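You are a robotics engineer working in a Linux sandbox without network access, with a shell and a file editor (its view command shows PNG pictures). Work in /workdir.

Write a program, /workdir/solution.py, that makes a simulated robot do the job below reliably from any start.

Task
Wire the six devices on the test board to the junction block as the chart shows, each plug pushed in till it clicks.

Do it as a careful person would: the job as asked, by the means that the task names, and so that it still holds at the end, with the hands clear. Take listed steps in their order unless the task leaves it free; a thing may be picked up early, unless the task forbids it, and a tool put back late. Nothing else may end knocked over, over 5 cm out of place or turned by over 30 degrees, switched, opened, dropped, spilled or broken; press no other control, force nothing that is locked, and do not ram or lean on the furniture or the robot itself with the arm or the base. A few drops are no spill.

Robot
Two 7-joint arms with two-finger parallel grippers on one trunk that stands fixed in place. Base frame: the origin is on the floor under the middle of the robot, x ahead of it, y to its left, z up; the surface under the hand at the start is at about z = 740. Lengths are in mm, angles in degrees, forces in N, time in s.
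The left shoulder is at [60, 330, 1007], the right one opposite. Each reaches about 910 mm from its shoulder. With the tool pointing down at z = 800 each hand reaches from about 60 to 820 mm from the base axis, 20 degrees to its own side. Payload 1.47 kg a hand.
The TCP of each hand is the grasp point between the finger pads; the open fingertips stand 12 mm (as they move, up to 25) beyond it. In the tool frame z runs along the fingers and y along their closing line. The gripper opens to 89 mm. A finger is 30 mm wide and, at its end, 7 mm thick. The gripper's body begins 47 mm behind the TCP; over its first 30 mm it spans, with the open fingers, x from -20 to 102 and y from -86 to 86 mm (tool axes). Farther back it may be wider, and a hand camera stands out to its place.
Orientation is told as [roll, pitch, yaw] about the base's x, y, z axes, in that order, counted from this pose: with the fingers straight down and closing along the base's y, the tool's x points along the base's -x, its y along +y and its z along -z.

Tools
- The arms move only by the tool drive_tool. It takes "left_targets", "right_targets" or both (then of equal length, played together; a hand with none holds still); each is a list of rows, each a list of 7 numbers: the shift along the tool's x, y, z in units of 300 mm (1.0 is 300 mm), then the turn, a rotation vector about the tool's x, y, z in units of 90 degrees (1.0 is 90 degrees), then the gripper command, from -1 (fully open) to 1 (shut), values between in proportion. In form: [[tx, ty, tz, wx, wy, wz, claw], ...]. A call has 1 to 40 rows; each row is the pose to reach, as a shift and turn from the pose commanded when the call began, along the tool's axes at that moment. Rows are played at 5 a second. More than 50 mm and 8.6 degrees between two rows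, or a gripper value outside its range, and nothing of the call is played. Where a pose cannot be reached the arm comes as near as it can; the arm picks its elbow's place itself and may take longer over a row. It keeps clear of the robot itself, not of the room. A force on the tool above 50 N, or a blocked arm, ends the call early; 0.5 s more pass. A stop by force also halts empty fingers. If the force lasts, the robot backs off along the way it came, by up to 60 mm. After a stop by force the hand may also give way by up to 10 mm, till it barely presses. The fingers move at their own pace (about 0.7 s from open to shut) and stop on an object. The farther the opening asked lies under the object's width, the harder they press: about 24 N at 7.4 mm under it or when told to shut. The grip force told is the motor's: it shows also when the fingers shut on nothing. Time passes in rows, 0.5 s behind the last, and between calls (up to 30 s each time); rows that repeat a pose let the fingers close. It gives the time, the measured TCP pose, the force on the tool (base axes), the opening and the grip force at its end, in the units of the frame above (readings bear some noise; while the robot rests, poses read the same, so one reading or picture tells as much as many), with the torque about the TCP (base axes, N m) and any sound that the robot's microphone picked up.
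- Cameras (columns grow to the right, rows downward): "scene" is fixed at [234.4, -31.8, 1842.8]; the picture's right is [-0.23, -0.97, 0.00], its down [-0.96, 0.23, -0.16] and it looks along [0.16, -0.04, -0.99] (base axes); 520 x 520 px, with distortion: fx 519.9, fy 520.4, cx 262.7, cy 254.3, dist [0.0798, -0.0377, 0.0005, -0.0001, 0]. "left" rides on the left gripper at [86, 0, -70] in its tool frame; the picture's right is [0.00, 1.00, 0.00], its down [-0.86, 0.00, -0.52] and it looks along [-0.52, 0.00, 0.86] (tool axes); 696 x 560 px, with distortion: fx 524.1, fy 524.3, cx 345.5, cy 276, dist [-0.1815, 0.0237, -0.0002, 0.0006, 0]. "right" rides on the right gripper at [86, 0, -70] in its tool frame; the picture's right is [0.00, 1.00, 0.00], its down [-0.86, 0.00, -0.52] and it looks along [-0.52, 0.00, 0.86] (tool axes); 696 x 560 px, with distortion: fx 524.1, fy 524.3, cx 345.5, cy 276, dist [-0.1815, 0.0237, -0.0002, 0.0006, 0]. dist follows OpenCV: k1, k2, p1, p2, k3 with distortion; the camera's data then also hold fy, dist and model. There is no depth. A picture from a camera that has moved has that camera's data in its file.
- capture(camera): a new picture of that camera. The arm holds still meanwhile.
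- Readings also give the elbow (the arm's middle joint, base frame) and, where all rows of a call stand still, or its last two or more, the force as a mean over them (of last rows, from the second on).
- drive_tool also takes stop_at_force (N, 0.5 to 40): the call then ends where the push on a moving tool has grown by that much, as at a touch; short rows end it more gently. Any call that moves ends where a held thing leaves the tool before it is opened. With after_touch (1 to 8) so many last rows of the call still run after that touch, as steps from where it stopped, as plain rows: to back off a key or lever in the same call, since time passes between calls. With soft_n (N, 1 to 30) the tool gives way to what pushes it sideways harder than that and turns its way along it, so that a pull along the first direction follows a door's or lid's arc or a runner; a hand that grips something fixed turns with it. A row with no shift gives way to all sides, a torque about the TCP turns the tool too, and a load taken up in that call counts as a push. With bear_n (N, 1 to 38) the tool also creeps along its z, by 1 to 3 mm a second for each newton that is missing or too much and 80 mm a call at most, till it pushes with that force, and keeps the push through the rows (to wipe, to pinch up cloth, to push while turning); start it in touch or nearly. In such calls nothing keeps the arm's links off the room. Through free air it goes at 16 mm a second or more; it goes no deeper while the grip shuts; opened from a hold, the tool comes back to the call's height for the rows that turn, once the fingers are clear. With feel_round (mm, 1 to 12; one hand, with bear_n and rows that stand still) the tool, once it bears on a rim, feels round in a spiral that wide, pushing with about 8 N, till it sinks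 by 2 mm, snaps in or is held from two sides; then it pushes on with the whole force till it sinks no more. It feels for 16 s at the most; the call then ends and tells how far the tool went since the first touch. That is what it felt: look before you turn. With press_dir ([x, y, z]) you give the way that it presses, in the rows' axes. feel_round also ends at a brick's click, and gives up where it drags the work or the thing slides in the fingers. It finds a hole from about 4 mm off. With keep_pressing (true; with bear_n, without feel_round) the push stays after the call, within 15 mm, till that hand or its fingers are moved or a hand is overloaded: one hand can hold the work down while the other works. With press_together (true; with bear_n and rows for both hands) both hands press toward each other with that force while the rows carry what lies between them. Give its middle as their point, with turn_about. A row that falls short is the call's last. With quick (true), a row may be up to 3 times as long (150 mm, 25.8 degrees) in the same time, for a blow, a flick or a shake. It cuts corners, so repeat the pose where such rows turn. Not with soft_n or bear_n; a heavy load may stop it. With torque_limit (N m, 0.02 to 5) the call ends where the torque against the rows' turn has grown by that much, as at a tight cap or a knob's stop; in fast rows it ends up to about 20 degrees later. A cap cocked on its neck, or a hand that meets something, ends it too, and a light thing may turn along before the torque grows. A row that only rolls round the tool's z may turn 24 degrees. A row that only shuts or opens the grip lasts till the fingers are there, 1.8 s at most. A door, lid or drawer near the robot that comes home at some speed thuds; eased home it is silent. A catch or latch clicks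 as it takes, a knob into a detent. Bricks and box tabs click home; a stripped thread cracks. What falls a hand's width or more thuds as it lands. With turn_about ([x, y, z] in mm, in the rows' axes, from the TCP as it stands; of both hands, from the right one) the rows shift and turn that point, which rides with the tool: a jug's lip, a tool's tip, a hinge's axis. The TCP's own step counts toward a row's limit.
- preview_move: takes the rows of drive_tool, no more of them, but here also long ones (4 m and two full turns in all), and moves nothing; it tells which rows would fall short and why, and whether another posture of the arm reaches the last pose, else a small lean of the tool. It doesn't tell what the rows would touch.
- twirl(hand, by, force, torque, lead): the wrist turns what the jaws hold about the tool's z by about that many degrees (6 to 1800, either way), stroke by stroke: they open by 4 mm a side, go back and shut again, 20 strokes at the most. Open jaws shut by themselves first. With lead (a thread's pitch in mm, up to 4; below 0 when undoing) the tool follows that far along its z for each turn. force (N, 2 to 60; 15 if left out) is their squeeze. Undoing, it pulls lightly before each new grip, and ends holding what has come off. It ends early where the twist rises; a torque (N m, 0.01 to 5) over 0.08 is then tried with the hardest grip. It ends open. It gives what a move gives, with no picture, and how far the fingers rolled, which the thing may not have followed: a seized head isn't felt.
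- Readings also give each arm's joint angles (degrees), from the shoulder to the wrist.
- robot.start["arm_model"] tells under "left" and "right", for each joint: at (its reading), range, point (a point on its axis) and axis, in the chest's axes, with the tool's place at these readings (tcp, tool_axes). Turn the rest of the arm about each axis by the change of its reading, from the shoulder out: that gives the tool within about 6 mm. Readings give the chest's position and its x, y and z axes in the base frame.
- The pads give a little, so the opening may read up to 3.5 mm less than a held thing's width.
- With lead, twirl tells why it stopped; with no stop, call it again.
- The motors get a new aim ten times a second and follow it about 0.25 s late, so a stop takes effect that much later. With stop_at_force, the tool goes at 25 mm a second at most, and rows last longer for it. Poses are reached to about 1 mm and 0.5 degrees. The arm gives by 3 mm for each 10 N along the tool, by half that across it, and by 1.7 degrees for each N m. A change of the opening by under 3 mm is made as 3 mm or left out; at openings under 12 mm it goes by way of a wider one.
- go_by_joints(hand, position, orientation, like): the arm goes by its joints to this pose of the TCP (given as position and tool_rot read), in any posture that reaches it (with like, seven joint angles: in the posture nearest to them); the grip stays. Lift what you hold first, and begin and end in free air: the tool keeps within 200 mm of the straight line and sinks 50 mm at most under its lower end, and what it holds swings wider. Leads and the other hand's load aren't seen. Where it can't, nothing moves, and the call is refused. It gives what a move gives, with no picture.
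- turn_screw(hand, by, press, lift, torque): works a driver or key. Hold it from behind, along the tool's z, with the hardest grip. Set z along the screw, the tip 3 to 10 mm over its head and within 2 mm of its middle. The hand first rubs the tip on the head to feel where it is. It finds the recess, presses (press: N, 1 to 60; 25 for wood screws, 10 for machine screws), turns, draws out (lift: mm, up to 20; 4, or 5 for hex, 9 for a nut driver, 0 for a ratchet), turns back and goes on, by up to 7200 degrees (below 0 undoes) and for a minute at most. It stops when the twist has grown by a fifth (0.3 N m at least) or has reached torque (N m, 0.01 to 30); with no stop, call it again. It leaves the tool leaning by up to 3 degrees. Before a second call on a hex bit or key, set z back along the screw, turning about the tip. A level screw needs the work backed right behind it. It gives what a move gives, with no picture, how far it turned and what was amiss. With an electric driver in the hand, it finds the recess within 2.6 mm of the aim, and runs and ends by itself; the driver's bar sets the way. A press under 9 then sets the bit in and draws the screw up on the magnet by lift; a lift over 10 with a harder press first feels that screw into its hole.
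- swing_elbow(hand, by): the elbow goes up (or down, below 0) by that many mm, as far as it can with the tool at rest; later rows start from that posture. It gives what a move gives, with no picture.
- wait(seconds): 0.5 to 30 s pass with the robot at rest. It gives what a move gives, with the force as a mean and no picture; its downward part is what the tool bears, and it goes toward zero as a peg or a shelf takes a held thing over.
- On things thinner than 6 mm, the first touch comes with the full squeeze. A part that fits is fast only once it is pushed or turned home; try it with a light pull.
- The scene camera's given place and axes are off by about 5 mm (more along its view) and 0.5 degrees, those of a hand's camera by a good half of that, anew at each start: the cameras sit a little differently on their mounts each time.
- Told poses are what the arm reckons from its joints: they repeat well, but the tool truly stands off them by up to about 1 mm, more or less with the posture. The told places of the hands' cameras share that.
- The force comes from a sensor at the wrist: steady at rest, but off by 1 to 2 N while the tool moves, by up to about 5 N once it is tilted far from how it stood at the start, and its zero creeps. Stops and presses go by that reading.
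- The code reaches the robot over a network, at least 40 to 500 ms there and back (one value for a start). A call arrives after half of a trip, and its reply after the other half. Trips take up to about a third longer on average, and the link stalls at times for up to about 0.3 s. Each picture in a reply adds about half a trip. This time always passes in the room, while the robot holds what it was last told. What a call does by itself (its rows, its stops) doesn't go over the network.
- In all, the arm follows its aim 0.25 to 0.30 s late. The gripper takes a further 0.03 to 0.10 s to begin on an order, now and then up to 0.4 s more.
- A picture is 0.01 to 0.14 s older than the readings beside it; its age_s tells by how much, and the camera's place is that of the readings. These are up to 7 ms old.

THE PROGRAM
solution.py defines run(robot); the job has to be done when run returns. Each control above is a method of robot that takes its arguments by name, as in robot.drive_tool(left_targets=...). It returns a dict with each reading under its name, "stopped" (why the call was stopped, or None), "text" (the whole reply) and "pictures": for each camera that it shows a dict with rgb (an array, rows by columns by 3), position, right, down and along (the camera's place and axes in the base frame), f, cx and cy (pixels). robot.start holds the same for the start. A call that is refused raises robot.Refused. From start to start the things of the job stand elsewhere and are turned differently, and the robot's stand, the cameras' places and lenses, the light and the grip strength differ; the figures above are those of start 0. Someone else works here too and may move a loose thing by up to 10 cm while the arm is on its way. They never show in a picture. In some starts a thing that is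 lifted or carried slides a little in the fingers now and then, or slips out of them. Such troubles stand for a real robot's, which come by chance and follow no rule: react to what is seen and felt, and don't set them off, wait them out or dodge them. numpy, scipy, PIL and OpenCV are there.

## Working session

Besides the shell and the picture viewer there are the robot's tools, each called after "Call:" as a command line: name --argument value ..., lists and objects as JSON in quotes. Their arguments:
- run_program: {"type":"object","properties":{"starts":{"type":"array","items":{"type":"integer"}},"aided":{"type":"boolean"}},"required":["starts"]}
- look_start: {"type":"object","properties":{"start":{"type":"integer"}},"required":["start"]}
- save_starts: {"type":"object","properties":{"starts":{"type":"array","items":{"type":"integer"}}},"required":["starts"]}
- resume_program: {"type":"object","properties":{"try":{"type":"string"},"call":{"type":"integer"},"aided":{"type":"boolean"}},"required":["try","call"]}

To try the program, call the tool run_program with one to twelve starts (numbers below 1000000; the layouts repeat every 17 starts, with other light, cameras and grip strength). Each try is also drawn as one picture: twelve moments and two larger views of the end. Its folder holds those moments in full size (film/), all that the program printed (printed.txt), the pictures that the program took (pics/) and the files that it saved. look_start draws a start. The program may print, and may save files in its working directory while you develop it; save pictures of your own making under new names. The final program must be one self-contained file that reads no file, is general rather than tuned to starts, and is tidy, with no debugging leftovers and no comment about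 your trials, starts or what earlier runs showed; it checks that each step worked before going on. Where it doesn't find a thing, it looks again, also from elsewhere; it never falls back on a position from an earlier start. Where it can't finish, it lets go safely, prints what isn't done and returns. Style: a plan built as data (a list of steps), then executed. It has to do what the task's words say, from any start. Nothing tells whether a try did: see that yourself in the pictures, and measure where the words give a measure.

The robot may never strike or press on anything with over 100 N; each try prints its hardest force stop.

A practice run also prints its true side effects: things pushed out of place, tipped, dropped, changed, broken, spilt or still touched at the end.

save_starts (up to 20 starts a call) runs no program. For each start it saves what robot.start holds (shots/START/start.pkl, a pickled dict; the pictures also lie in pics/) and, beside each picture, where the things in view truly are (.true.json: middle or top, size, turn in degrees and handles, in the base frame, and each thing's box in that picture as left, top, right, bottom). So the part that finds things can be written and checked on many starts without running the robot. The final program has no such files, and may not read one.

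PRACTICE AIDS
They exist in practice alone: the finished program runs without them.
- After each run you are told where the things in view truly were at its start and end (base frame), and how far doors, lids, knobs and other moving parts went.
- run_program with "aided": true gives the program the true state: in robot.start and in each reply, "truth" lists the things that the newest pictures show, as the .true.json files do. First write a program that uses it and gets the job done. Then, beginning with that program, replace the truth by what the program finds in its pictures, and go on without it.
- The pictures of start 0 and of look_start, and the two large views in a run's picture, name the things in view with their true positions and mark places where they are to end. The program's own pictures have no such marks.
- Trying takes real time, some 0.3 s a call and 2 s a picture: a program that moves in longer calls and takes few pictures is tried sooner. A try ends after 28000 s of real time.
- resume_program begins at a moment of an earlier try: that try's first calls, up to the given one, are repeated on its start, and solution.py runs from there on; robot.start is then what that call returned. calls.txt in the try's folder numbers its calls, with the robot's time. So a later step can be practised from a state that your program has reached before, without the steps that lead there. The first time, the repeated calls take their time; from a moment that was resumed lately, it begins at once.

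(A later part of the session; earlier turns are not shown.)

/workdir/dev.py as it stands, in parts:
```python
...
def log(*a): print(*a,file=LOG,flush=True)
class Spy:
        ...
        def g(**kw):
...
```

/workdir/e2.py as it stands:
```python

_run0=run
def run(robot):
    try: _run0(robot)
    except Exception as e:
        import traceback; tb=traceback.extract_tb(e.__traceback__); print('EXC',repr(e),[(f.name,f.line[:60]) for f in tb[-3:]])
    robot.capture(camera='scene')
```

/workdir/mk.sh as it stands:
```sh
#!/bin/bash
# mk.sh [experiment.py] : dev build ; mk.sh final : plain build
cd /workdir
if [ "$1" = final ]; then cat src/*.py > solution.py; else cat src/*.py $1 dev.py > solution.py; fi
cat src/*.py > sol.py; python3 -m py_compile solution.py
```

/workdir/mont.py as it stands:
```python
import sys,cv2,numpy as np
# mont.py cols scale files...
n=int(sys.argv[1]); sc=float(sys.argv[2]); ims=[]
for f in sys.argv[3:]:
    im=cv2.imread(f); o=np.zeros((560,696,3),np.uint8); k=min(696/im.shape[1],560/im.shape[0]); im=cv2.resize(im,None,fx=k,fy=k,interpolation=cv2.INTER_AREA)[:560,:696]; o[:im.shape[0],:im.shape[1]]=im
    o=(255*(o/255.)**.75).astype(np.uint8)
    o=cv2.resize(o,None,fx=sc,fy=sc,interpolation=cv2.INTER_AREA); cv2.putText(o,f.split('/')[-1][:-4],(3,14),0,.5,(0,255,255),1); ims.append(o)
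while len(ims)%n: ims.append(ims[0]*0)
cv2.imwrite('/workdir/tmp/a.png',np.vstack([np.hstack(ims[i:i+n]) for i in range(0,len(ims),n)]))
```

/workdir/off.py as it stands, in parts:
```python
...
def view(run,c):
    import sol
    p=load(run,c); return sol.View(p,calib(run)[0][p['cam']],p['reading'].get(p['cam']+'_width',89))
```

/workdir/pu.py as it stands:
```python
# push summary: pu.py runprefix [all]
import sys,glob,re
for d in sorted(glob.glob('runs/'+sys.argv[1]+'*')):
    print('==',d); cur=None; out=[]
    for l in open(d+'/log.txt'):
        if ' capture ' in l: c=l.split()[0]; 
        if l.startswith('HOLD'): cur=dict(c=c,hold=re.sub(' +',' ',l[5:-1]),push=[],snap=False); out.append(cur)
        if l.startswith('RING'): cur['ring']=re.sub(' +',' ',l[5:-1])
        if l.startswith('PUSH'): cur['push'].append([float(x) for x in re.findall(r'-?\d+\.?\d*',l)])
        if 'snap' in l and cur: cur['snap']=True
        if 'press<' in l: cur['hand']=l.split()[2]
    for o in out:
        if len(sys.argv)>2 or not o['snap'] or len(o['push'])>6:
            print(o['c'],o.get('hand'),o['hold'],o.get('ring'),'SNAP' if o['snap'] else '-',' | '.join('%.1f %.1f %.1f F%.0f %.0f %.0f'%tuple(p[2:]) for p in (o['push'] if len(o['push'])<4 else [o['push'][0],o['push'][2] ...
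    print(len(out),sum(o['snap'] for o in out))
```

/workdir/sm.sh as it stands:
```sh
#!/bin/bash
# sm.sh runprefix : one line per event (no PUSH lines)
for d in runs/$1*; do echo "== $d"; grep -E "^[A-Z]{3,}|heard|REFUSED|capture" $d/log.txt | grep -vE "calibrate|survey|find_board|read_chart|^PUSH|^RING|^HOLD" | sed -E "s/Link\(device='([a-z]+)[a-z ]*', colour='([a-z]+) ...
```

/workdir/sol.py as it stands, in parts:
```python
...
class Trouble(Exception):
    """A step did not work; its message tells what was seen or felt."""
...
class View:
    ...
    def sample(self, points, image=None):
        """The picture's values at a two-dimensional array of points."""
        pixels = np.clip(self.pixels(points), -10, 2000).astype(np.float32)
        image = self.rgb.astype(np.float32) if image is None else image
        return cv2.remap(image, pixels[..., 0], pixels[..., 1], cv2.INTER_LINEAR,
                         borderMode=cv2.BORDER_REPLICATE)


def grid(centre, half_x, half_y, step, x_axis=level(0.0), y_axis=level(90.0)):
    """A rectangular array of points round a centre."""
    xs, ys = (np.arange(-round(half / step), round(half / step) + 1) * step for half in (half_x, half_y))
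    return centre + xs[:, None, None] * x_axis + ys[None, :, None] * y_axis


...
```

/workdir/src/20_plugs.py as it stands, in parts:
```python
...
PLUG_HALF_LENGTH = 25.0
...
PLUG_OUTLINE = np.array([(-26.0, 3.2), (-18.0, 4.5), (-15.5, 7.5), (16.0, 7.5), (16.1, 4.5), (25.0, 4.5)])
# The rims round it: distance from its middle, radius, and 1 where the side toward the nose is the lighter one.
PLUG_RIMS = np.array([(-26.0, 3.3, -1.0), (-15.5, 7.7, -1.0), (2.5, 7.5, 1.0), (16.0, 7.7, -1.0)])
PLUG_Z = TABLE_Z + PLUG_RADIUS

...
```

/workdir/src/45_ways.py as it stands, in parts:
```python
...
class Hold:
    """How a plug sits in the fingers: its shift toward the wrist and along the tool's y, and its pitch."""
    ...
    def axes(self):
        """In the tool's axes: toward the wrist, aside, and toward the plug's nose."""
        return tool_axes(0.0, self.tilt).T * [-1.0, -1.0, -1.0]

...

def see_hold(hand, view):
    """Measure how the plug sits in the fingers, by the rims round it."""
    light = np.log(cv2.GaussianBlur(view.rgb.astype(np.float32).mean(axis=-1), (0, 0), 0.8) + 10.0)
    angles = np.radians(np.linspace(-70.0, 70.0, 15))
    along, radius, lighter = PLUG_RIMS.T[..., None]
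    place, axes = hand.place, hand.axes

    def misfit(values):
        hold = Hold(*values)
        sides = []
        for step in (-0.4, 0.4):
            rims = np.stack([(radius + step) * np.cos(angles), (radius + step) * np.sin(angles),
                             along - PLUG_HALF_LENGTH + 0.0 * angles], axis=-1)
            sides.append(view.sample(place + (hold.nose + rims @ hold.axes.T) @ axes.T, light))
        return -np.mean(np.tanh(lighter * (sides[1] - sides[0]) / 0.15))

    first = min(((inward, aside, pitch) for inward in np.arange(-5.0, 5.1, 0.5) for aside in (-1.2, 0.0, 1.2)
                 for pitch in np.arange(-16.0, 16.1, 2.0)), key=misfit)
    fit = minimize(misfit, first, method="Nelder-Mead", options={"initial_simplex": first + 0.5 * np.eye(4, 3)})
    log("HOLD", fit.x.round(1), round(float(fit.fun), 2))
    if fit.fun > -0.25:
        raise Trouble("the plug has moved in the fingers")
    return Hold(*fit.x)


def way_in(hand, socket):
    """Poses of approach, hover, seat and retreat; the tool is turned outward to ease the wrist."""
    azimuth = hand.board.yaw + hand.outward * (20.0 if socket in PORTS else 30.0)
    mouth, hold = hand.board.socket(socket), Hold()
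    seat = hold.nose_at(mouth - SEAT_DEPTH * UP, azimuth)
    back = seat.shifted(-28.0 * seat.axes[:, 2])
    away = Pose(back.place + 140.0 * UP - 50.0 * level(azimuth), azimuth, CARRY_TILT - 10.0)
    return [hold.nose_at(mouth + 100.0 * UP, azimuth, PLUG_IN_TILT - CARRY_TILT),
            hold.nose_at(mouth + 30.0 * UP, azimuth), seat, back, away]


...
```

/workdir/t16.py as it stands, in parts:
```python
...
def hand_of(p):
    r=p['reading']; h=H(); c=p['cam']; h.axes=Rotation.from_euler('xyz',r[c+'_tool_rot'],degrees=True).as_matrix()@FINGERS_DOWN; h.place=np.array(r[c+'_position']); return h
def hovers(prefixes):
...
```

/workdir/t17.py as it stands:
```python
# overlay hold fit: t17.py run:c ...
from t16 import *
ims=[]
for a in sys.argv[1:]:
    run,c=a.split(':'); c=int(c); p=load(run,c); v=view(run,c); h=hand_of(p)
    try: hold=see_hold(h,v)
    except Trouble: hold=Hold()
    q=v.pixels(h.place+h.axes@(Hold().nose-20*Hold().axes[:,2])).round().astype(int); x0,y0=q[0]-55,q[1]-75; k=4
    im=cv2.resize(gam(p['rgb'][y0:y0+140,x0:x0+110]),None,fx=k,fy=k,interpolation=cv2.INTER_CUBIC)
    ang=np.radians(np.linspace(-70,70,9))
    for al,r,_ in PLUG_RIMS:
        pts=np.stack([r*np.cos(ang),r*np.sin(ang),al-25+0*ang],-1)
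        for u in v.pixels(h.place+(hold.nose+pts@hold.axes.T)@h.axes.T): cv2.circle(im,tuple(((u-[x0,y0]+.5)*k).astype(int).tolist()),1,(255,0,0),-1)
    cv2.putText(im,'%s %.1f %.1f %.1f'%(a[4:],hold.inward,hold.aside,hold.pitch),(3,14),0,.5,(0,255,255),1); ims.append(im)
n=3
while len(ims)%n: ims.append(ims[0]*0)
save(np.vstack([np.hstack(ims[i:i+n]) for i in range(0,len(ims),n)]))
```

```bash
cd /workdir; python3 - <<'E'
p='/workdir/src/20_plugs.py'; s=open(p).read()
i=s.index("# The rims round it"); j=s.index("PLUG_Z =")
s=s[:i]+'''# The rims round it: distance from its middle, radius, 1 where it gets lighter toward the nose, and the angle in view.
PLUG_RIMS = np.array([(-26.0, 3.3, -1.0, 70.0), (-15.5, 7.5, -1.0, 60.0), (2.5, 7.4, 1.0, 40.0),
                      (16.0, 7.5, -1.0, 25.0), (25.0, 4.5, 1.0, 30.0)])
'''+s[j:]
open(p,'w').write(s)
p='/workdir/src/45_ways.py'; s=open(p).read()
i=s.index("def see_hold"); j=s.index("def way_in")
s=s[:i]+'''def see_hold(hand, view):
    """Measure how the plug sits in the fingers, by the rims round it."""
    light = np.log(cv2.GaussianBlur(view.rgb.astype(np.float32).mean(axis=-1), (0, 0), 0.8) + 10.0)
    along, radius, lighter, in_view = PLUG_RIMS.T[..., None]
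    angles = np.radians(in_view * np.linspace(-1.0, 1.0, 7))
    shifts = grid(np.zeros(3), 6.0, 2.4, 0.2)[:, ::2].reshape(-1, 1, 3)
    holds, scores = [Hold(pitch=pitch) for pitch in np.arange(-18.0, 18.1, 0.5)], []
    for hold in holds:
        sides = []
        for size in (radius - 0.35, radius + 0.35):
            rims = np.dstack(np.broadcast_arrays(size * np.cos(angles), size * np.sin(angles), along - PLUG_HALF_LENGTH))
            points = hold.nose + (rims.reshape(-1, 3) + shifts) @ hold.axes.T
            sides.append(view.sample(hand.place + points @ hand.axes.T, light))
        edges = np.tanh((sides[1] - sides[0]) / 0.15) * np.repeat(lighter, angles.shape[1])
        scores.append(edges.mean(axis=1) - 0.003 * abs(hold.pitch) - 0.004 * np.linalg.norm(shifts[:, 0], axis=1))
    i, j = np.unravel_index(np.argmax(scores), np.shape(scores))
    log("HOLD", np.array([*shifts[j, 0, :2], holds[i].pitch]), round(float(-scores[i][j]), 2))
    if scores[i][j] < 0.25:
        raise Trouble("the plug has moved in the fingers")
    return Hold(*shifts[j, 0, :2], holds[i].pitch)


'''+s[j:]
open(p,'w').write(s)
s=open('/workdir/t17.py').read()
s=s.replace("for al,r,_ in PLUG_RIMS:","for al,r,_,hf in PLUG_RIMS:\n        ang=np.radians(np.linspace(-hf,hf,5))").replace("y0:y0+140","y0+20:y0+150").replace("[x0,y0]","[x0,y0+20]").replace("k=4","k=3").replace("n=3","n=4")
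open('/workdir/t17.py','w').write(s)
E
./mk.sh e2.py; python3 t17.py 015_start0:{164,315,1014,1177} 015_start1:270 015_start2:{453,750} 015_start3:76
```

```text
(no output)
```

View /workdir/tmp/a.png

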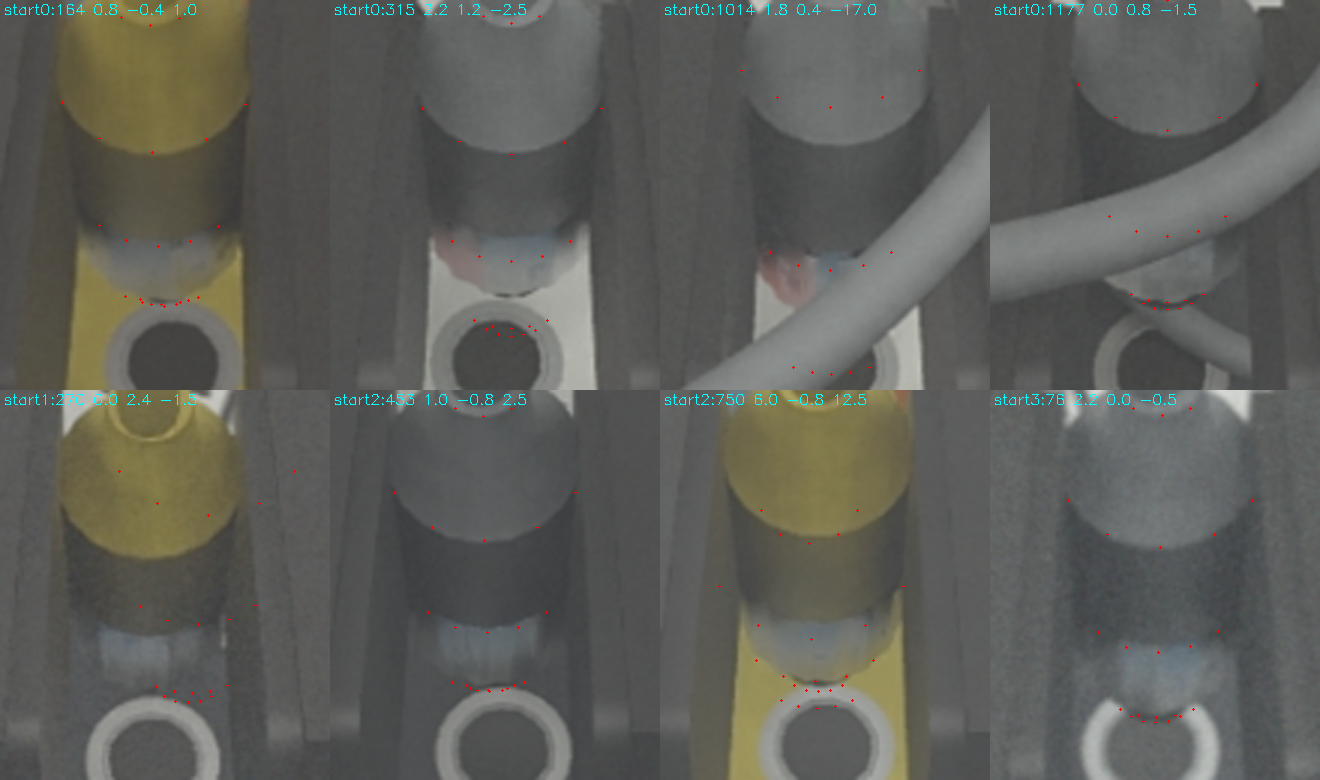

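```bash
cd /workdir; cat > t19.py <<'E'
from t16 import *
D=[]
for run,c,p,sock,ok,push,seq in hovers(['015']):
    h=hand_of(p); tr=[x for x in p['truth'] if 'plug' in x['name'] and np.linalg.norm(np.array(x['centre'])-h.place)<38]
    if tr and tr[0]['tilt']==0 : D.append((run,c,sock,h,view(run,c),tr[0]))
print(len(D))
offs=np.arange(-2,2.01,.1)
def prof(h,v,hold,al,r,angs,img):
    a=np.radians(angs); pts=np.stack([(r+offs[:,None])*np.cos(a),(r+offs[:,None])*np.sin(a),al-25+0*offs[:,None]*a],-1)
    return v.sample(h.place+(hold.nose+pts@hold.axes.T)@h.axes.T,img)
res={}
for run,c,sock,h,v,x in D:
    light=np.log(cv2.GaussianBlur(v.rgb.astype(np.float32).mean(-1),(0,0),.8)+10)
    best=max(((i,a) for i in np.arange(-3,3,.1) for a in np.arange(-2.4,2.5,.2)),key=lambda q:(lambda P:np.tanh((P[17]-P[23])/.15).mean())(prof(h,v,Hold(*q,0),-15.5,7.5,np.linspace(-60,60,9),light)))
    for k,(al,r,pol,_) in enumerate(PLUG_RIMS):
        for nm,angs in(('mid',np.linspace(-20,20,7)),('side',np.r_[-55,-45,-35,35,45,55])):
            P=prof(h,v,Hold(*best,0),al,r,angs,light).mean(1); g=np.gradient(P); g=g*pol if not(k==3 and nm=='side') else np.abs(g)
            res.setdefault((k,nm),[]).append((offs[8:-8][g[8:-8].argmax()],g[8:-8].max()*7))
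for k,v in res.items(): v=np.array(v); print(k,np.median(v,0),np.percentile(v[:,0],[20,80]))
E
python3 t19.py; python3 mont.py 2 0.8 runs/015_start3/c234.png runs/015_start0/c1177.png
```

```text
25
(0, 'mid') [-0.1   0.36] [-0.2  0. ]
(0, 'side') [-0.1   0.27] [-0.22 -0.1 ]
(1, 'mid') [0.2  0.44] [0.1 0.2]
(1, 'side') [0.   0.44] [0. 0.]
(2, 'mid') [-0.2  0.2] [-0.3 -0.2]
(2, 'side') [0.9  0.15] [0.6  1.12]
(3, 'mid') [-0.2   0.42] [-0.4 -0.1]
(3, 'side') [0.9  0.14] [-0.46  1.2 ]
(4, 'mid') [0.   0.63] [-0.1  0.3]
(4, 'side') [0.2 0.2] [0.08 0.32]
```

View /workdir/tmp/a.png

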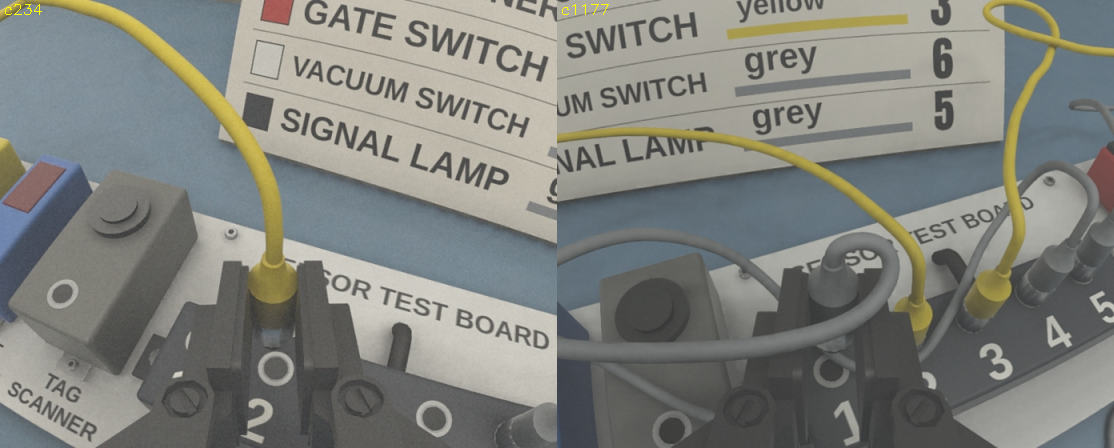

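```bash
cd /workdir; python3 - <<'E'
p='/workdir/src/20_plugs.py'; s=open(p).read()
i=s.index("# The rims round it"); j=s.index("PLUG_Z =")
s=s[:i]+'''# The rims round it: distance from its middle, radius, the angle in view, and the sides that may be the lighter one
# (1 toward the nose, -1 toward the boot).
PLUG_RIMS = np.array([(-26.0, 3.2, 70.0, -1.0, -1.0), (-15.3, 7.5, 60.0, -1.0, -1.0), (-15.3, 7.5, 40.0, -1.0, -1.0),
                      (2.1, 7.4, 25.0, 1.0, 1.0), (15.6, 7.5, 35.0, -1.0, 1.0), (25.0, 4.5, 30.0, 0.0, 1.0)])
'''+s[j:]
open(p,'w').write(s)
p='/workdir/src/45_ways.py'; s=open(p).read()
s=s.replace("along, radius, lighter, in_view = PLUG_RIMS.T[..., None]","along, radius, in_view, *lighter = PLUG_RIMS.T[..., None]")
s=s.replace('''        edges = np.tanh((sides[1] - sides[0]) / 0.15) * np.repeat(lighter, angles.shape[1])
        scores.append(edges.mean(axis=1) -''','''        edges = np.tanh((sides[1] - sides[0]) / 0.15).reshape(-1, *angles.shape)
        scores.append(np.maximum(edges * lighter[0], edges * lighter[1]).mean(axis=(1, 2))
                      -''')
open(p,'w').write(s)
s=open('/workdir/t17.py').read()
s=s.replace("for al,r,_,hf in","for al,r,hf,*_ in")
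open('/workdir/t17.py','w').write(s)
E
cat > t18.py <<'E'
from t16 import *
out=[]; last=[]
sol.log=lambda *a: last.append(a)
for run,c,p,sock,ok,push,seq in hovers(sys.argv[1:]):
    h=hand_of(p); tr=[x for x in p['truth'] if 'plug' in x['name'] and np.linalg.norm(np.array(x['centre'])-h.place)<38]
    if not tr or 'None' in [l for l in seq if l.startswith('RING')][0]: continue
    try: hold=see_hold(h,view(run,c))
    except Trouble: print(run,c,'trouble'); continue
    est=np.degrees(np.arccos(-(h.axes@hold.axes[:,2])[2])); out.append((est-tr[0]['tilt'],last[-1][2]))
    if abs(out[-1][0])>1.6: print(run[4:],c,sock[:6],last[-1][1],last[-1][2],tr[0]['tilt'])
out=np.array(out); print(len(out),out.mean(0),out.std(0),np.percentile(out[:,1],[50,90,100]))
E
./mk.sh e2.py; time python3 t18.py 015
```

```text
start0 991 vacuum [ 1.4  0.8 -4.5] -0.56 2
start0 1002 vacuum [ 2.   0.8 -4. ] -0.57 2
start0 1014 vacuum [ 1.8  0.8 -4.5] -0.58 2
start0 1024 vacuum [ 2.   0.8 -4.5] -0.57 2
103 [-0.02 -0.75] [0.76 0.08] [-0.77 -0.63 -0.54]
real	0m34.810s
user	0m34.699s
sys	0m0.158s
```

```bash
cd /workdir; tr() { awk -v a=$2 -v b=$3 '{n=$1+0; if(n>0)cur=n} cur>=a&&cur<=b' runs/$1/log.txt | grep -E "${4:-.}" | sed -E "s/ +/ /g; s/\[ /[/g; s/j \[[^]]*\]//" | cut -c1-${5:-170}; }; declare -f tr | sed 's/^tr /lg /' > lg.sh; . ./lg.sh; unset -f tr; lg 015_start10 180 196 "PUSH|snap"; echo; lg 015_start10 400 417 "PUSH|snap"; echo; lg 015_start1 322 340 "PUSH|snap"; echo;  lg 015_start7 228 270 | grep -v "press<" | cut -c1-210
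```

```text
PUSH 7.0 0.0 [0.7 -0.2 -3.9] [3.2 -0.6 5.6]
PUSH 12.0 0.0 [0.8 -0.3 -5.8] [4.2 1.6 9.3]
PUSH 16.0 0.0 [0.1 -0.7 -7.1] [4.9 2.6 15. ]
PUSH 19.0 0.0 [-1. -0.8 -8. ] [4.7 2.6 18.9]
PUSH 20.5 0.0 [-1.2 -0.8 -8.9] [5.5 0.4 18.6]
PUSH 20.5 1.5 [-1.2 -0.8 -9.4] [2.4 2.7 21.2]
PUSH 20.5 -1.5 [-1.2 -0.7 -9.5] [3.7 0.3 19.3]
PUSH 21.0 3.0 [-1.3 -0.7 -9.7] [1.3 0.9 21.5]
PUSH 21.0 -3.0 [-1.3 -0.7 -9.8] [1.4 0.9 21.3]
193 press<push_home L t389/727 [495.2 -56.4 805. ] [2 71 -158] F [2.8 2.3 22.1] w 14.3  ['heard: snap']
PUSH 24.0 0.0 [-0.7 -0.5 -11.7] [1.7 1. 21.8]

PUSH 7.0 0.0 [0.2 -0.2 -4.1] [1. 1.1 5.8]
PUSH 12.0 0.0 [-0.3 0.2 -6.3] [2.6 1.1 10.3]
PUSH 16.0 0.0 [-0.5 -0. -7.1] [2.9 2.4 16.9]
PUSH 19.0 0.0 [-0.9 -0.1 -7.3] [3.2 1.7 17.8]
PUSH 20.5 0.0 [-1.4 0. -7.8] [2.6 2.7 21.3]
PUSH 20.5 1.5 [-1.4 -0.1 -7.8] [0.1 1.6 20.4]
PUSH 20.5 -1.5 [-1.1 -0.3 -9.4] [0.9 0.4 17.3]
PUSH 21.0 3.0 [-1. -0.3 -10. ] [-1.9 2.4 22.4]
PUSH 21.0 -3.0 [-0.9 -0.3 -10.2] [0.5 -0.1 19.5]
415 press<push_home L t820/1500 [490.6 104.5 816.5] [1 66 -148] F [1.6 1.6 24. ] w 14.8  ['heard: snap']
PUSH 24.0 0.0 [-0.9 -0.1 -11.6] [1.1 0.5 23.3]

PUSH 7.0 0.0 [-0.1 -0.3 -4.7] [0.3 -2.3 6. ]
PUSH 12.0 0.0 [-0.2 -0.3 -6. ] [-0.1 -2.8 11.8]
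PUSH 16.0 0.0 [-0.3 -0.3 -6.6] [0.3 -2.8 17.2]
PUSH 19.0 0.0 [-0.2 -0.3 -7. ] [0.8 -1.3 18.9]
PUSH 20.5 0.0 [-0.1 -0.3 -7.2] [0.3 -1.5 19.6]
PUSH 20.5 1.5 [0.5 -0.4 -8. ] [0.3 -1.5 20.6]
PUSH 20.5 -1.5 [0.6 -0.4 -8.1] [1.4 -0.5 19.3]
PUSH 21.0 3.0 [0.6 -0.4 -8.4] [-0.1 -0.5 22.2]
PUSH 21.0 -3.0 [0.7 -0.5 -8.5] [4. 0.6 18.3]
PUSH 24.0 0.0 [0.2 -0.5 -9.2] [4.6 -1.2 26.6]
PUSH 27.0 0.0 [0.2 -0.5 -9.2] [4.6 -1.2 26.7]
PUSH 30.0 0.0 [0.2 -0.5 -9.3] [5.1 -1. 31. ]

228 swing<swing_to L t390/753 [425. 270.4 1076.1] [0 20 -180] F [-0.4 0. 0.3] w 88.4  
229 survey<begin_again capture left
AGAIN Link(device='vacuum switch', colour='grey', port='port 6') vacuum switch [365.5 -507.3 747.5] -144
230 swing<swing_to L t392/758 [379.5 540.7 1070. ] [0 31 -160] F [-0.6 0. 0.2] w 88.4  
231 swing<swing_to R t394/761 [475.8 -202.4 955.5] [0 40 160] F [-0.2 1.1 0.1] w 88.8  
232 unplug<begin_again R t397/764 [521.4 -219.6 815.5] [0 70 160] F [-0.3 2.1 -0.3] w 23.6  
233 touch<unplug R t401/772 [545.1 -229.5 806.8] [0 70 160] F [-4. 1.4 2.6] w 23.2  
234 grip<shut_on_plug R t402/776 [545.3 -228.7 807.1] [1 70 161] F [-4.3 3.1 3.3] w 15.2  
235 unplug<begin_again R t404/787 [546.6 -228.7 843.3] [2 69 162] F [0.1 4.2 -11.4] w 15.2  ['heard: pop']
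236 unplug<begin_again R t406/797 [560. -234.2 920.8] [0 50 160] F [-0.5 1.3 -0.7] w 15.2  ['heard: pop']
237 lay_and_plug_in<begin_again R t410/813 [371. -216.5 1200.2] [0 31 164] F [-0.1 0.6 -1. ] w 15.2  ['heard: pop']
238 swing<prepare R t412/820 [370.5 -214.9 1199.7] [0 31 164] F [-0.2 0.4 -0.7] w 15.2  
239 lay_and_plug_in<begin_again R t416/834 [272.7 -496.5 1201.7] [0 50 150] F [-0.4 1.5 -0.8] w 15.2  
240 lay_and_plug_in<begin_again R t420/850 [552.7 -364. 926.9] [0 50 150] F [-0.3 1.4 -0.2] w 15.2  
241 plug_in<lay_and_plug_in R t421/853 [552.5 -364. 926.8] [0 50 150] F [-0.4 1.3 -0.1] w 15.2  
242 plug_in<lay_and_plug_in R t423/863 [540.9 -356.1 851.4] [1 70 151] F [-0.1 2.1 -0.3] w 15.2  
243 plug_in<lay_and_plug_in capture right
HOLD [1.2 -0.7 9.7] -0.54
RING vacuum switch [-0.5 0.1 0. ]
244 push_home<plug_in R t425/877 [542.4 -358.4 829.9] [0 60 150] F [-0.7 1.6 0. ] w 15.2  
245 push_home<plug_in R t426/883 [541.5 -357.2 829.8] [0 60 150] F [-0.5 1.7 0. ] w 15.2  
246 push_home<plug_in R t428/887 [541.5 -357.2 829.8] [0 60 150] F [-0.6 1.7 -0.1] w 15.2  
247 push_home<plug_in R t429/892 [542.3 -356.3 829.7] [0 60 150] F [-0.5 1.6 -0.1] w 15.2  
248 push_home<plug_in R t430/898 [541.8 -357. 822.4] [0 60 150] F [-0.4 1.6 -0.1] w 15.2  
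PUSH 7.0 0.0 [-0.2 -0.5 -1.7] [1.2 -2.1 10.2]
PUSH 12.0 0.0 [-0.3 -0.5 -1.8] [1.7 -1.8 12. ]
PUSH 16.0 0.0 [-0.2 -0.5 -1.9] [0.6 -2.9 18. ]
253 plug_in<lay_and_plug_in R t437/922 [541.1 -358.8 840.9] [0 60 150] F [-0.3 1.7 -0.2] w 15.2  
254 plug_in<lay_and_plug_in R t439/929 [540.6 -357.4 851.7] [0 70 150] F [-0.4 2. -0.3] w 15.2  
255 plug_in<lay_and_plug_in capture right
HOLD [-3.4 0.6 -11.6] -0.48
RING vacuum switch [-0.3 -0.1 0. ]
256 push_home<plug_in R t441/941 [537.3 -354. 822.3] [0 82 151] F [-0.4 2.6 -0.2] w 15.2  
257 push_home<plug_in R t443/945 [537.8 -353.6 821.9] [0 82 151] F [-0.4 2.6 -0.5] w 15.2  
258 push_home<plug_in R t444/949 [537. -352.9 822.3] [0 82 151] F [-0.3 2.6 -0.4] w 15.2  
259 push_home<plug_in R t445/956 [536.9 -352.8 814.1] [0 82 151] F [-0.2 2.5 -0.1] w 15.2  
PUSH 7.0 0.0 [-0. 0.1 -2. ] [-3.1 -2.4 11.5]
PUSH 12.0 0.0 [0. 0. -2.] [-0.9 -0.6 10.4]
PUSH 16.0 0.0 [1.4 0.2 -3.4] [-1.9 -1.5 17. ]
PUSH 19.0 0.0 [0.2 -0.1 -4.5] [-1.2 -0.3 17.3]
PUSH 20.5 0.0 [-0.2 0.1 -6.5] [-2.2 -0.4 18.1]
PUSH 20.5 1.5 [-0.7 -0. -9.5] [-2.4 -0. 15.6]
PUSH 20.5 -1.5 [-1.8 0.1 -12.4] [-3.7 -1.1 18.8]
PUSH 21.0 3.0 [-0.9 0.2 -13.8] [-1.1 -0.4 2.3]
PUSH 21.0 -3.0 [0.9 0.5 -13.6] [-2. -0.6 3.7]
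PUSH 24.0 0.0 [2.9 0.7 -13.5] [-2.8 -1.1 5.1]
```

```bash
cd /workdir; ./sm.sh 015_start2 | cut -c1-700| head -14; ./sm.sh 015_start0 | cut -c1-520 | head -14; grep -h "out of reach" runs/015_*/log.txt | grep -v TROUBLE | sed -E "s/ +/ /g; s/\[ /[/g" | cut -c1-260
```

```text
== runs/015_start2
CHOOSE signal-5 right [ 380 -356 ] port 5 [ 348 -297 ] -156 -11 12;c38;ok;c49;#54 R snap;c60;TAILS [(([71, 72, 0]), -41, 3)];c63;FOUND [-0 -0 0] -1 crowd 0 hits True;SHIFT [ 418 -225 ] 163 [ 378 -305 ] 163 0 180;c76;FOUND [-2 2 0] 25 ;c85;#94 R snap
CHOOSE emergency-2 right [465 154 ] port 2 [ 420 -286 ] -128 -30 10;c111;ok;c122;#128 R snap;133 swing<swing_to go_by_joints REFUSED it found no way there; nothing moved;135 swing<swing_to go_by_joints REFUSED it found no way there; nothing moved;TROUBLE the left hand did not arrive (out of reach);137 swing<swing_to go_by_joints REFUSED it found no way there; nothing moved;139 swing<swing_to go_by_joints REFUSED it found no way there; nothing moved;c141;TAILS [(([46, 17, 0]), -5, 1)];142 swing<swing_to go_by_joints REFUSED it found no way there; nothing moved;144 swing<swing_to go_by_joints REFUSED it found no way there; nothing moved;TROUBLE the left hand did not arrive (out of reach)
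AGAIN emergency-2 port 2 [375 42 ] 144;#161 L pop;c168;#177 L snap;c183;TAILS [(([ 17, -72, 0]), 6, 2)];c185;TAILS [(([ 17, -72, 0]), 6, 4), (([ 30, -77, 0]), -159, 4)];TROUBLE it is not certain which plug is the lead's second one
AGAIN emergency-2 port 2 [375 42 ] 144;#200 L pop;c207;#216 L snap;c222;TAILS [(([ 55, -51, 0]), 5, 2)];c224;TAILS [(([ 56, -51, 0]), 4, 2)];TROUBLE it is not certain which plug is the lead's second one
AGAIN emergency-2 port 2 [350 -1 ] 156;#239 L pop;c246;#255 L snap;c261;TAILS [];c263;TAILS [];TROUBLE it is not certain which plug is the lead's second one
CHOOSE vacuum-6 right [ 465 -384 ] vacuum switch [ 376 -518 ] -140 -50 8;c275;ok;c286;#294 R snap;c300;TAILS [(([41, 23, 0]), -36, 1)];c303;FOUND [-0 -0 0] -1 crowd 0 hits True;SHIFT [ 416 -494 ] -177 [ 386 -494 ] -177 0 180;c316;FOUND [29 4 0] -2 crowd 0 hits True;SHIFT [ 415 -490 ] -179 [ 385 -490 ] -179 0 180;c329;FOUND [10 2 0] 1 ;c337;#345 R snap
CHOOSE light-4 right [360 -87 ] port 4 [ 384 -320 ] -140 -51 6;c362;ok;c373;#379 R snap;384 swing<swing_to go_by_joints REFUSED it found no way there; nothing moved;386 swing<swing_to go_by_joints REFUSED it found no way there; nothing moved;TROUBLE the left hand did not arrive (out of reach);388 swing<swing_to go_by_joints REFUSED it found no way there; nothing moved;390 swing<swing_to go_by_joints REFUSED it found no way there; nothing moved;TROUBLE the left hand did not arrive (out of reach)
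AGAIN light-4 port 4 [435 32 ] 124;#407 L pop;c414;#423 L snap;c429;TAILS [(([ 32, -55, 0]), 16, 2)];c431;TAILS [(([ 33, -55, 0]), 15, 2)];TROUBLE it is not certain which plug is the lead's second one
AGAIN light-4 port 4 [357 -53 ] 152;#446 L pop;c453;#461 L snap;c467;TAILS [(([ 56, -31, 0]), 0, 2)];c469;TAILS [(([ 57, -31, 0]), -2, 3)];c472;FOUND [0 0 0] 4 crowd 09 hits True;SHIFT [414 -84 ] 155 [384 25 ] 155 0 180;TROUBLE the fingers did not come down on the table;c478;TAILS [(([ 54, -37, 0]), 11, 3)];c481;FOUND [-0 1 0] 2 crowd 07 hits True;SHIFT [411 -90 ] 165 [381 19 ] 165 0 180;c494;FOUND [3 1 0] -12 ;c502;#511 L snap
CHOOSE gate-3 left [391 322 ] port 3 [421 56 ] 128 -45 5;c528;ok;c540;#549 L snap;c555;TAILS [(([ 46, -19, 0]), 12, 1)];c558;FOUND [ 1 -1 0] 2 crowd 0 hits True;SHIFT [468 36 ] 142 [438 36 ] 112 0 0;c571;FOUND [-3 -1 0] 17 crowd 0 hits True;SHIFT [435 35 ] 129 [415 35 ] 129 0 180;c584;ok;c592;#598 R snap
CHOOSE tag-1 right [462 -57 ] port 1 [ 384 -218 ] -140 24 2;c616;FOUND [-1 2 0] 0 crowd 04 hits False;SHIFT [461 -55 ] 63 [431 34 ] 93 0 180;TROUBLE the fingers did not come down on the table
CHOOSE tag-1 right [462 -57 ] port 1 [ 384 -218 ] -140 53 2;c633;FOUND [-1 2 0] 0 crowd 04 hits False;SHIFT [461 -55 ] 63 [431 34 ] 93 0 180;TROUBLE the fingers did not come down on the table
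CHOOSE tag-1 right [462 -57 ] port 1 [ 384 -218 ] -140 85 2;c650;FOUND [-1 2 0] 1 crowd 04 hits False;SHIFT [460 -55 ] 63 [430 34 ] 93 0 180;TROUBLE the fingers did not come down on the table
== runs/015_start0
CHOOSE signal-5 right [ 384 -376 ] port 5 [ 383 -355 ] -140 -43 12;c38;ok;c49;#56 R snap;c62;TAILS [(([35, 27, 0]), -17, 1)];c65;FOUND [-0 -1 0] -2 crowd 0 hits True;SHIFT [ 418 -329 ] -159 [ 378 -349 ] -159 0 180;c78;ok;c86;#96 R snap;100 swing<swing_to go_by_joints REFUSED it found no way there; nothing moved
CHOOSE emergency-2 left [431 334 ] port 2 [347 -1 ] 156 -14 9;c114;ok;c126;#134 L snap;c140;TAILS [(([ 99, -31, 0]), 15, 1)];c143;FOUND [ 0 -0 0] 0 crowd 0 hits True;SHIFT [446 -32 ] 171 [376 -22 ] 171 0 0;c156;ok;c164;c173;#179 L snap
CHOOSE vacuum-6 right [456 -89 ] vacuum switch [ 374 -519 ] -140 -29 8;c195;ok;c206;c218;c228;c240;#247 R snap;c253;TAILS [(([48, 26, 0]), -14, 2)];c255;TAILS [(([48, 25, 0]), -13, 2)];TROUBLE it is not certain which plug is the lead's second one
AGAIN vacuum-6 port 6 [ 372 -376 ] -144;#270 R pop;c277;#284 R snap;c290;TAILS [(([58, -2, 0]), -9, 4), (([74, 5, 0]), 163, 4)];c292;TAILS [(([58, -2, 0]), -9, 3), (([74, 5, 0]), 163, 3)];TROUBLE it is not certain which plug is the lead's second one
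AGAIN vacuum-6 vacuum switch [ 374 -519 ] -140;#307 R pop;c315;#322 R snap;c328;TAILS [(([ 44, -10, 0]), -13, 2)];c330;TAILS [(([ 44, -11, 0]), -13, 2)];TROUBLE it is not certain which plug is the lead's second one
AGAIN vacuum-6 port 6 [ 372 -376 ] -144;#345 R pop;c352;#360 R snap;c366;TAILS [(([55, -2, 0]), -10, 4), (([74, 6, 0]), 161, 4)];c368;TAILS [(([55, -2, 0]), -10, 4), (([74, 5, 0]), 162, 4)];TROUBLE it is not certain which plug is the lead's second one
AGAIN vacuum-6 vacuum switch [ 411 -554 ] -128;#383 R pop;c391;#397 R snap;c403;TAILS [(([ 28, -35, 0]), -15, 2)];c405;TAILS [(([ 29, -36, 0]), -15, 2)];TROUBLE it is not certain which plug is the lead's second one
CHOOSE light-4 right [ 444 -408 ] port 4 [ 383 -321 ] -140 -31 6;c418;ok;c429;#439 R snap;444 swing<swing_to go_by_joints REFUSED it found no way there; nothing moved;446 swing<swing_to go_by_joints REFUSED it found no way there; nothing moved;TROUBLE the left hand did not arrive (out of reach);448 swing<swing_to go_by_joints REFUSED it found no way there; nothing moved;450 swing<swing_to go_by_joints REFUSED it found no way there; nothing moved;TROUBLE the left hand did not arrive (out of reach)
AGAIN light-4 port 4 [372 -25 ] 144;#467 L pop;c474;c495;c514;c523;#533 L snap;c539;TAILS [(([ 73, -55, 0]), 11, 2)];c541;TAILS [(([ 73, -56, 0]), 10, 2)];TROUBLE it is not certain which plug is the lead's second one
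AGAIN light-4 port 4 [432 32 ] 124;#556 L pop;c563;#570 L snap;c576;TAILS [(([ 34, -56, 0]), 14, 1)];c579;FOUND [ 0 -0 0] 0 crowd 0 hits True;SHIFT [467 -24 ] 138 [437 -14 ] 108 0 0;c593;c595;TROUBLE the grey plug is not where it was;c597;TAILS [(([ 19, -67, 0]), 27, 1)];c600;FOUND [ 0 -0 0] 1 crowd 0 hits True;SHIFT [452 -35 ] 152 [382 -35 ] 152 0 0;c613;FOUND [ 18 -14 0] 11 ;c621;#630 L snap
CHOOSE gate-3 left [414 257 ] port 3 [383 21 ] 140 -51 4;c647;ok;c659;#665 L snap;c671;TAILS [(([ 91, -56, 0]), 29, 1)];c674;FOUND [-0 0 0] 2 crowd 0 hits True;SHIFT [473 -34 ] 171 [383 -34 ] 171 0 0;c687;FOUND [21 -7 0] 1 crowd 0 hits True;SHIFT [404 -41 ] 172 [384 -41 ] 172 0 180;c700;ok;c709;#718 R snap
CHOOSE tag-1 right [311 -72 ] port 1 [ 383 -219 ] -140 11 2;c736;FOUND [ 1 -0 0] 0 crowd 01 hits False;SHIFT [312 -72 ] 155 [342 -72 ] 155 0 180;TROUBLE the fingers did not come down on the table
CHOOSE tag-1 left [322 -79 ] port 1 [383 89 ] 140 3 4;c752;c754;FOUND [-24 -11 0] 28 crowd 06 hits False;SHIFT [298 -90 ] -3 [358 -90 ] -3 0 180;TROUBLE the fingers did not come down on the table
447 swing_to<bring L t952/1746 [414. -281.3 1045.4] [0 19 180] F [0.2 -0.2 -0.7] w 88.4 j [61 58 27 20 -41 96 67] ['left hand out of reach, approached as far as the arm can: row 16 (row 16: the arm is stretched; short by 13.0 mm and 0.0 degrees)']
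451 swing_to<bring L t962/1757 [421.1 -276.2 1045. ] [0 19 -180] F [0.5 0. -0.5] w 88.4 j [59 56 28 24 -41 95 68] ['left hand out of reach, approached as far as the arm can: row 16 (row 16: the arm is stretched; short by 18.0 mm and 1.0 degrees)']
134 set_down<shift L t233/477 [343.1 217.9 809.3] [0 20 139] F [0.2 0.3 -0.3] w 14.8 j [-139 23 147 177 -17 6 -16] ["left hand out of reach, approached as far as the arm can: row 5 (row 5: the arm would meet the robot's body; short by 7.0 mm and 0.0 degrees)"]
136 swing_to<bring L t241/494 [453. -263.6 1042.8] [0 20 -180] F [0.3 -0.5 0.9] w 88.7 j [57 57 26 23 -40 94 65] ['left hand out of reach, approached as far as the arm can: row 16 (row 16: the arm is stretched; short by 7.0 mm and 0.0 degrees)']
145 swing_to<bring L t257/518 [460.5 -226.3 940.1] [0 19 -137] F [-0.2 -0.5 0.7] w 88.7 j [56 65 23 23 -39 100 106] ['left hand out of reach, approached as far as the arm can: row 15 (row 15: the arm is stretched; short by 5.0 mm and 0.0 degrees)']
387 swing_to<bring L t694/1415 [418.4 -278. 1047.9] [0 19 -180] F [1.2 -0.6 0.3] w 88.4 j [61 58 28 20 -42 96 67] ['left hand out of reach, approached as far as the arm can: row 16 (row 16: the arm is stretched; short by 15.0 mm and 0.0 degrees)']
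391 swing_to<bring L t702/1424 [418.6 -278. 1044.8] [0 19 -180] F [0.9 -0.4 0.9] w 88.4 j [61 59 27 20 -41 96 67] ['left hand out of reach, approached as far as the arm can: row 16 (row 16: the arm is stretched; short by 16.0 mm and 0.0 degrees)']
```

```bash
cd /workdir; python3 mont.py 3 0.62 runs/015_start7/c{207,210,212,225,243,255}.png; ls runs/015_start7/c22*.png
```

```text
runs/015_start7/c221.png
runs/015_start7/c223.png
runs/015_start7/c227.png
runs/015_start7/c229.png[ WARN:0@0.067] global loadsave.cpp:275 findDecoder imread_('runs/015_start7/c225.png'): can't open/read file: check file path/integrity
Traceback (most recent call last):
  File "/workdir/mont.py", line 5, in <module>
    im=cv2.imread(f); o=np.zeros((560,696,3),np.uint8); k=min(696/im.shape[1],560/im.shape[0]); im=cv2.resize(im,None,fx=k,fy=k,interpolation=cv2.INTER_AREA)[:560,:696]; o[:im.shape[0],:im.shape[1]]=im
                                                                  ^^^^^^^^
AttributeError: 'NoneType' object has no attribute 'shape'
```

```bash
cd /workdir; python3 mont.py 3 0.64 runs/015_start7/c{207,210,227,243}.png runs/015_start0/c{253,290} 2>/dev/null; python3 mont.py 3 0.64 runs/015_start7/c{207,210,227,243}.png runs/015_start0/c{253,290}.png
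```

```text
(no output)
```

View /workdir/tmp/a.png

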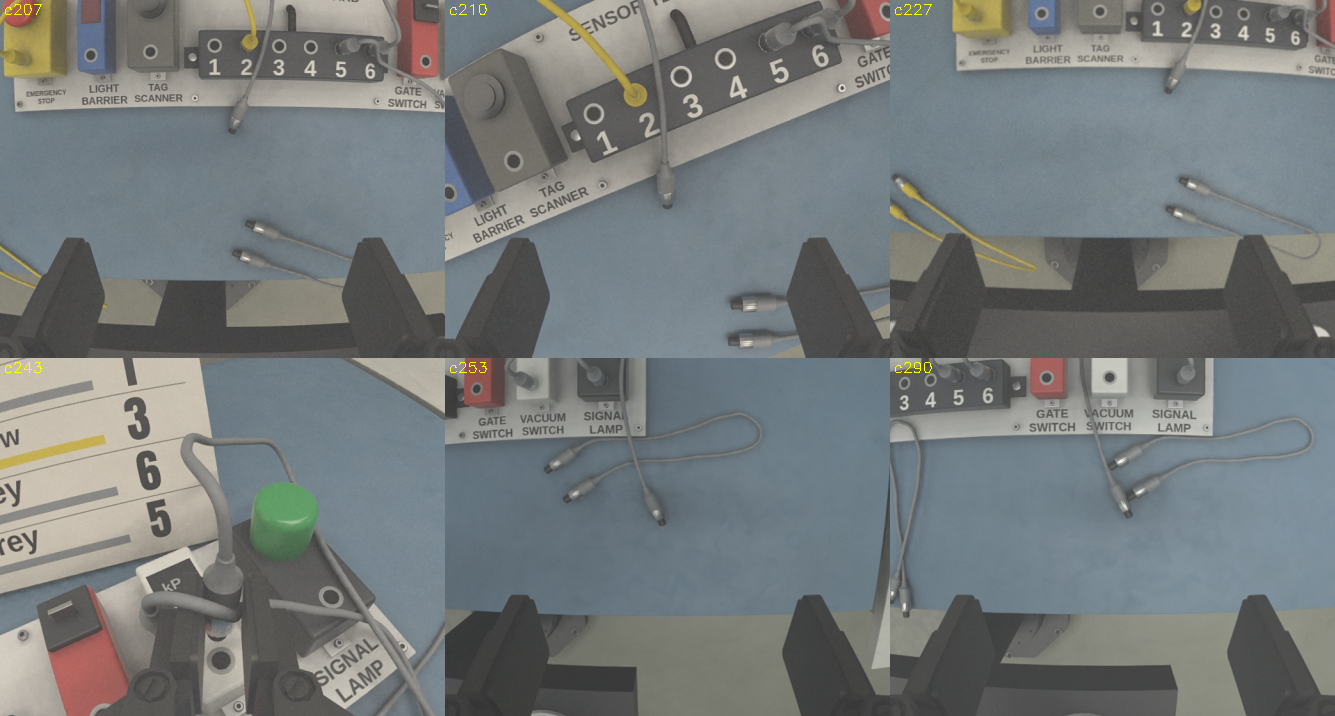

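```bash
cd /workdir; grep -n -A22 "def way_to_lay\|def lay_tail" runs/011_start0/solution.py | cut -c1-160 | head -60; ls -t e*.py; cat e5.py | cut -c1-200; python3 -c "import mujoco" 
```

```text
790:def way_to_lay(hand, tail, link):
791-    """Poses that stand the hanging plug on its nose and tip it over, so that it lies like the tail."""
792-    over = hanging_over(tail.middle + PLUG_HALF_LENGTH * level(tail.azimuth),
793-                        way_in(hand, link.port)[0].azimuth, CARRY_TILT)
794-    return [over, over.shifted(-50.0 * UP), over.shifted(-110.0 * level(tail.azimuth) - 190.0 * UP)]
795-
796-
797-def usual_tail(board, link):
798-    """Where a lead's second plug is best laid: aside of the port, toward the device."""
799-    return Plug(board.to_base([-180.0, SOCKETS[link.port][1] + link.side * 150.0, PLUG_RADIUS]),
800-                board.yaw + link.side * 125.0, link.colour)
801-
802-
803-# ---------------------------------------------------------------- handling a plug
804-
805-def close_on(grip, plug, leeway):
806-    """Feel for the table beside a plug and shut the fingers; they may stop high or wide by the leeway."""
807-    hand, pose = grip.hand, grip.pose(plug)
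808-    hand.move(pose.shifted(130.0 * UP), pose.shifted(14.0 * UP), opening=GRIP_OPENING, settle=1)
809-    if not hand.touch(pose.shifted(-4.0 * UP), 3.0) or hand.place[2] > pose.place[2] + leeway:
810-        raise Trouble("the fingers did not come down on the table")
811-    hand.play([hand.pose.shifted(0.6 * UP)])
812-    if not -2.0 < hand.grip(0.0) - 2 * PLUG_RADIUS < leeway:
--
1031:    def lay_tail(self, hand, link):
1032-        """Lift the held lead till it hangs free, and lay its other plug on a bare spot."""
1033-        above, before_port = way_up(hand, hand.place, link)
1034-        hand.move(above, speed=150.0)
1035-        hand.move(before_port, speed=150.0)
1036-        self.table.update(hand.look())
1037-        tail = usual_tail(self.board, link)
1038-        spots = grid(tail.middle, 60, 110, 5.0).reshape(-1, 3)
1039-        room = np.min([self.table.room(spots + along * level(tail.azimuth)) for along in (-25.0, 0.0, 25.0)], axis=0)
1040-        best = np.argmax(np.minimum(room, 60.0) - 0.08 * np.linalg.norm(spots - tail.middle, axis=1))
1041-        tail.middle = spots[best]
1042-        log("LAY", tail.middle, room[best])
1043-        way = way_to_lay(hand, tail, link)
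1044-        hand.prepare(*way, *way_in(hand, link.port))
1045-        hand.move(way[0], speed=120.0)
1046-        hand.move(*way[1:], speed=120.0)
1047-        self.tails[link.port] = tail
1048-
1049-    def first_end(self, link):
1050-        hand, plug, ahead = self.choose_plug(link)
1051-        self.pick_up(hand, plug, *ahead)
1052-        self.lay_tail(hand, link)
1053-        plug_in(hand, link.port)
e5.py
e2.py
e4.py
e3.py
e1.py

def run(robot):
    np.set_printoptions(precision=2)
    hand=Hand(robot,'right'); hand.opening=0.
    az=round(hand.pose.azimuth/10)*10
    def nose(): return hand.place+hand.axes@NOSE_IN_TOOL
    mouth=nose()-8*UP; mouth[2]=780.
    def held():
        x=min((x for x in hand.reply['truth'] if 'plug' in x['name']),key=lambda x:np.linalg.norm(np.array(x['centre'])-nose()-25*UP))
        return x['centre'],x['tilt'],x['yaw'],x.get('foot_top_z')
    def state(tag,free,t0):
        F=hand.force-free; T=hand.reading('ft_torque')-t0-np.cross(hand.axes@NOSE_IN_TOOL/1000,F)
        B=np.array([level(az),level(az+90),UP])
        rv=Rotation.from_matrix(hand.axes@tool_axes(az,70).T).as_rotvec(degrees=True)
        log('ST',tag,'nose',B@(nose()-mouth),'F',B@F,'T',B@T*1000,'rot',B@rv,held(),'SNAP' if hand.heard('snap') else '')
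    for name,off,dp,comp in (('plain',(0,0),0,0),('comp',(0,0),0,1),('p-2',(0,0),-2,1),('p+2',(0,0),2,1),('back',(-1,0),0,1),('fwd',(1,0),0,1),('left',(0,1),0,1),('right',(0,-1),0,1)):
        aim=mouth+off[0]*level(az)+off[1]*level(az+90); tilt=70+dp
        hand.move(nose_at(aim+5*UP,az,tilt),speed=60.,settle=3)
        free,t0=hand.force,hand.reading('ft_torque'); state(name+' free',free,t0)
        hand.play(hand.path([nose_at(aim-10*UP,az,tilt)],12.),stop_at_force=4.); state('touch',free,t0)
        for push in (7,12,16,19):
            force=hand.force-free
            shift=0.35*force*[1,1,0]-0.8*(push-force[2])*hand.pose.axes[:,0]
            p=hand.pose.shifted(shift)
            if comp:
                p=nose_at(p.place+p.axes@NOSE_IN_TOOL,az,tilt-0.1*push)
            hand.play([p]*3); state(push,free,t0)
            if hand.heard('snap'): break
        hand.play([nose_at(nose(),az,tilt)]*2)
        hand.move(nose_at(aim+12*UP,az,tilt),speed=30.)
```

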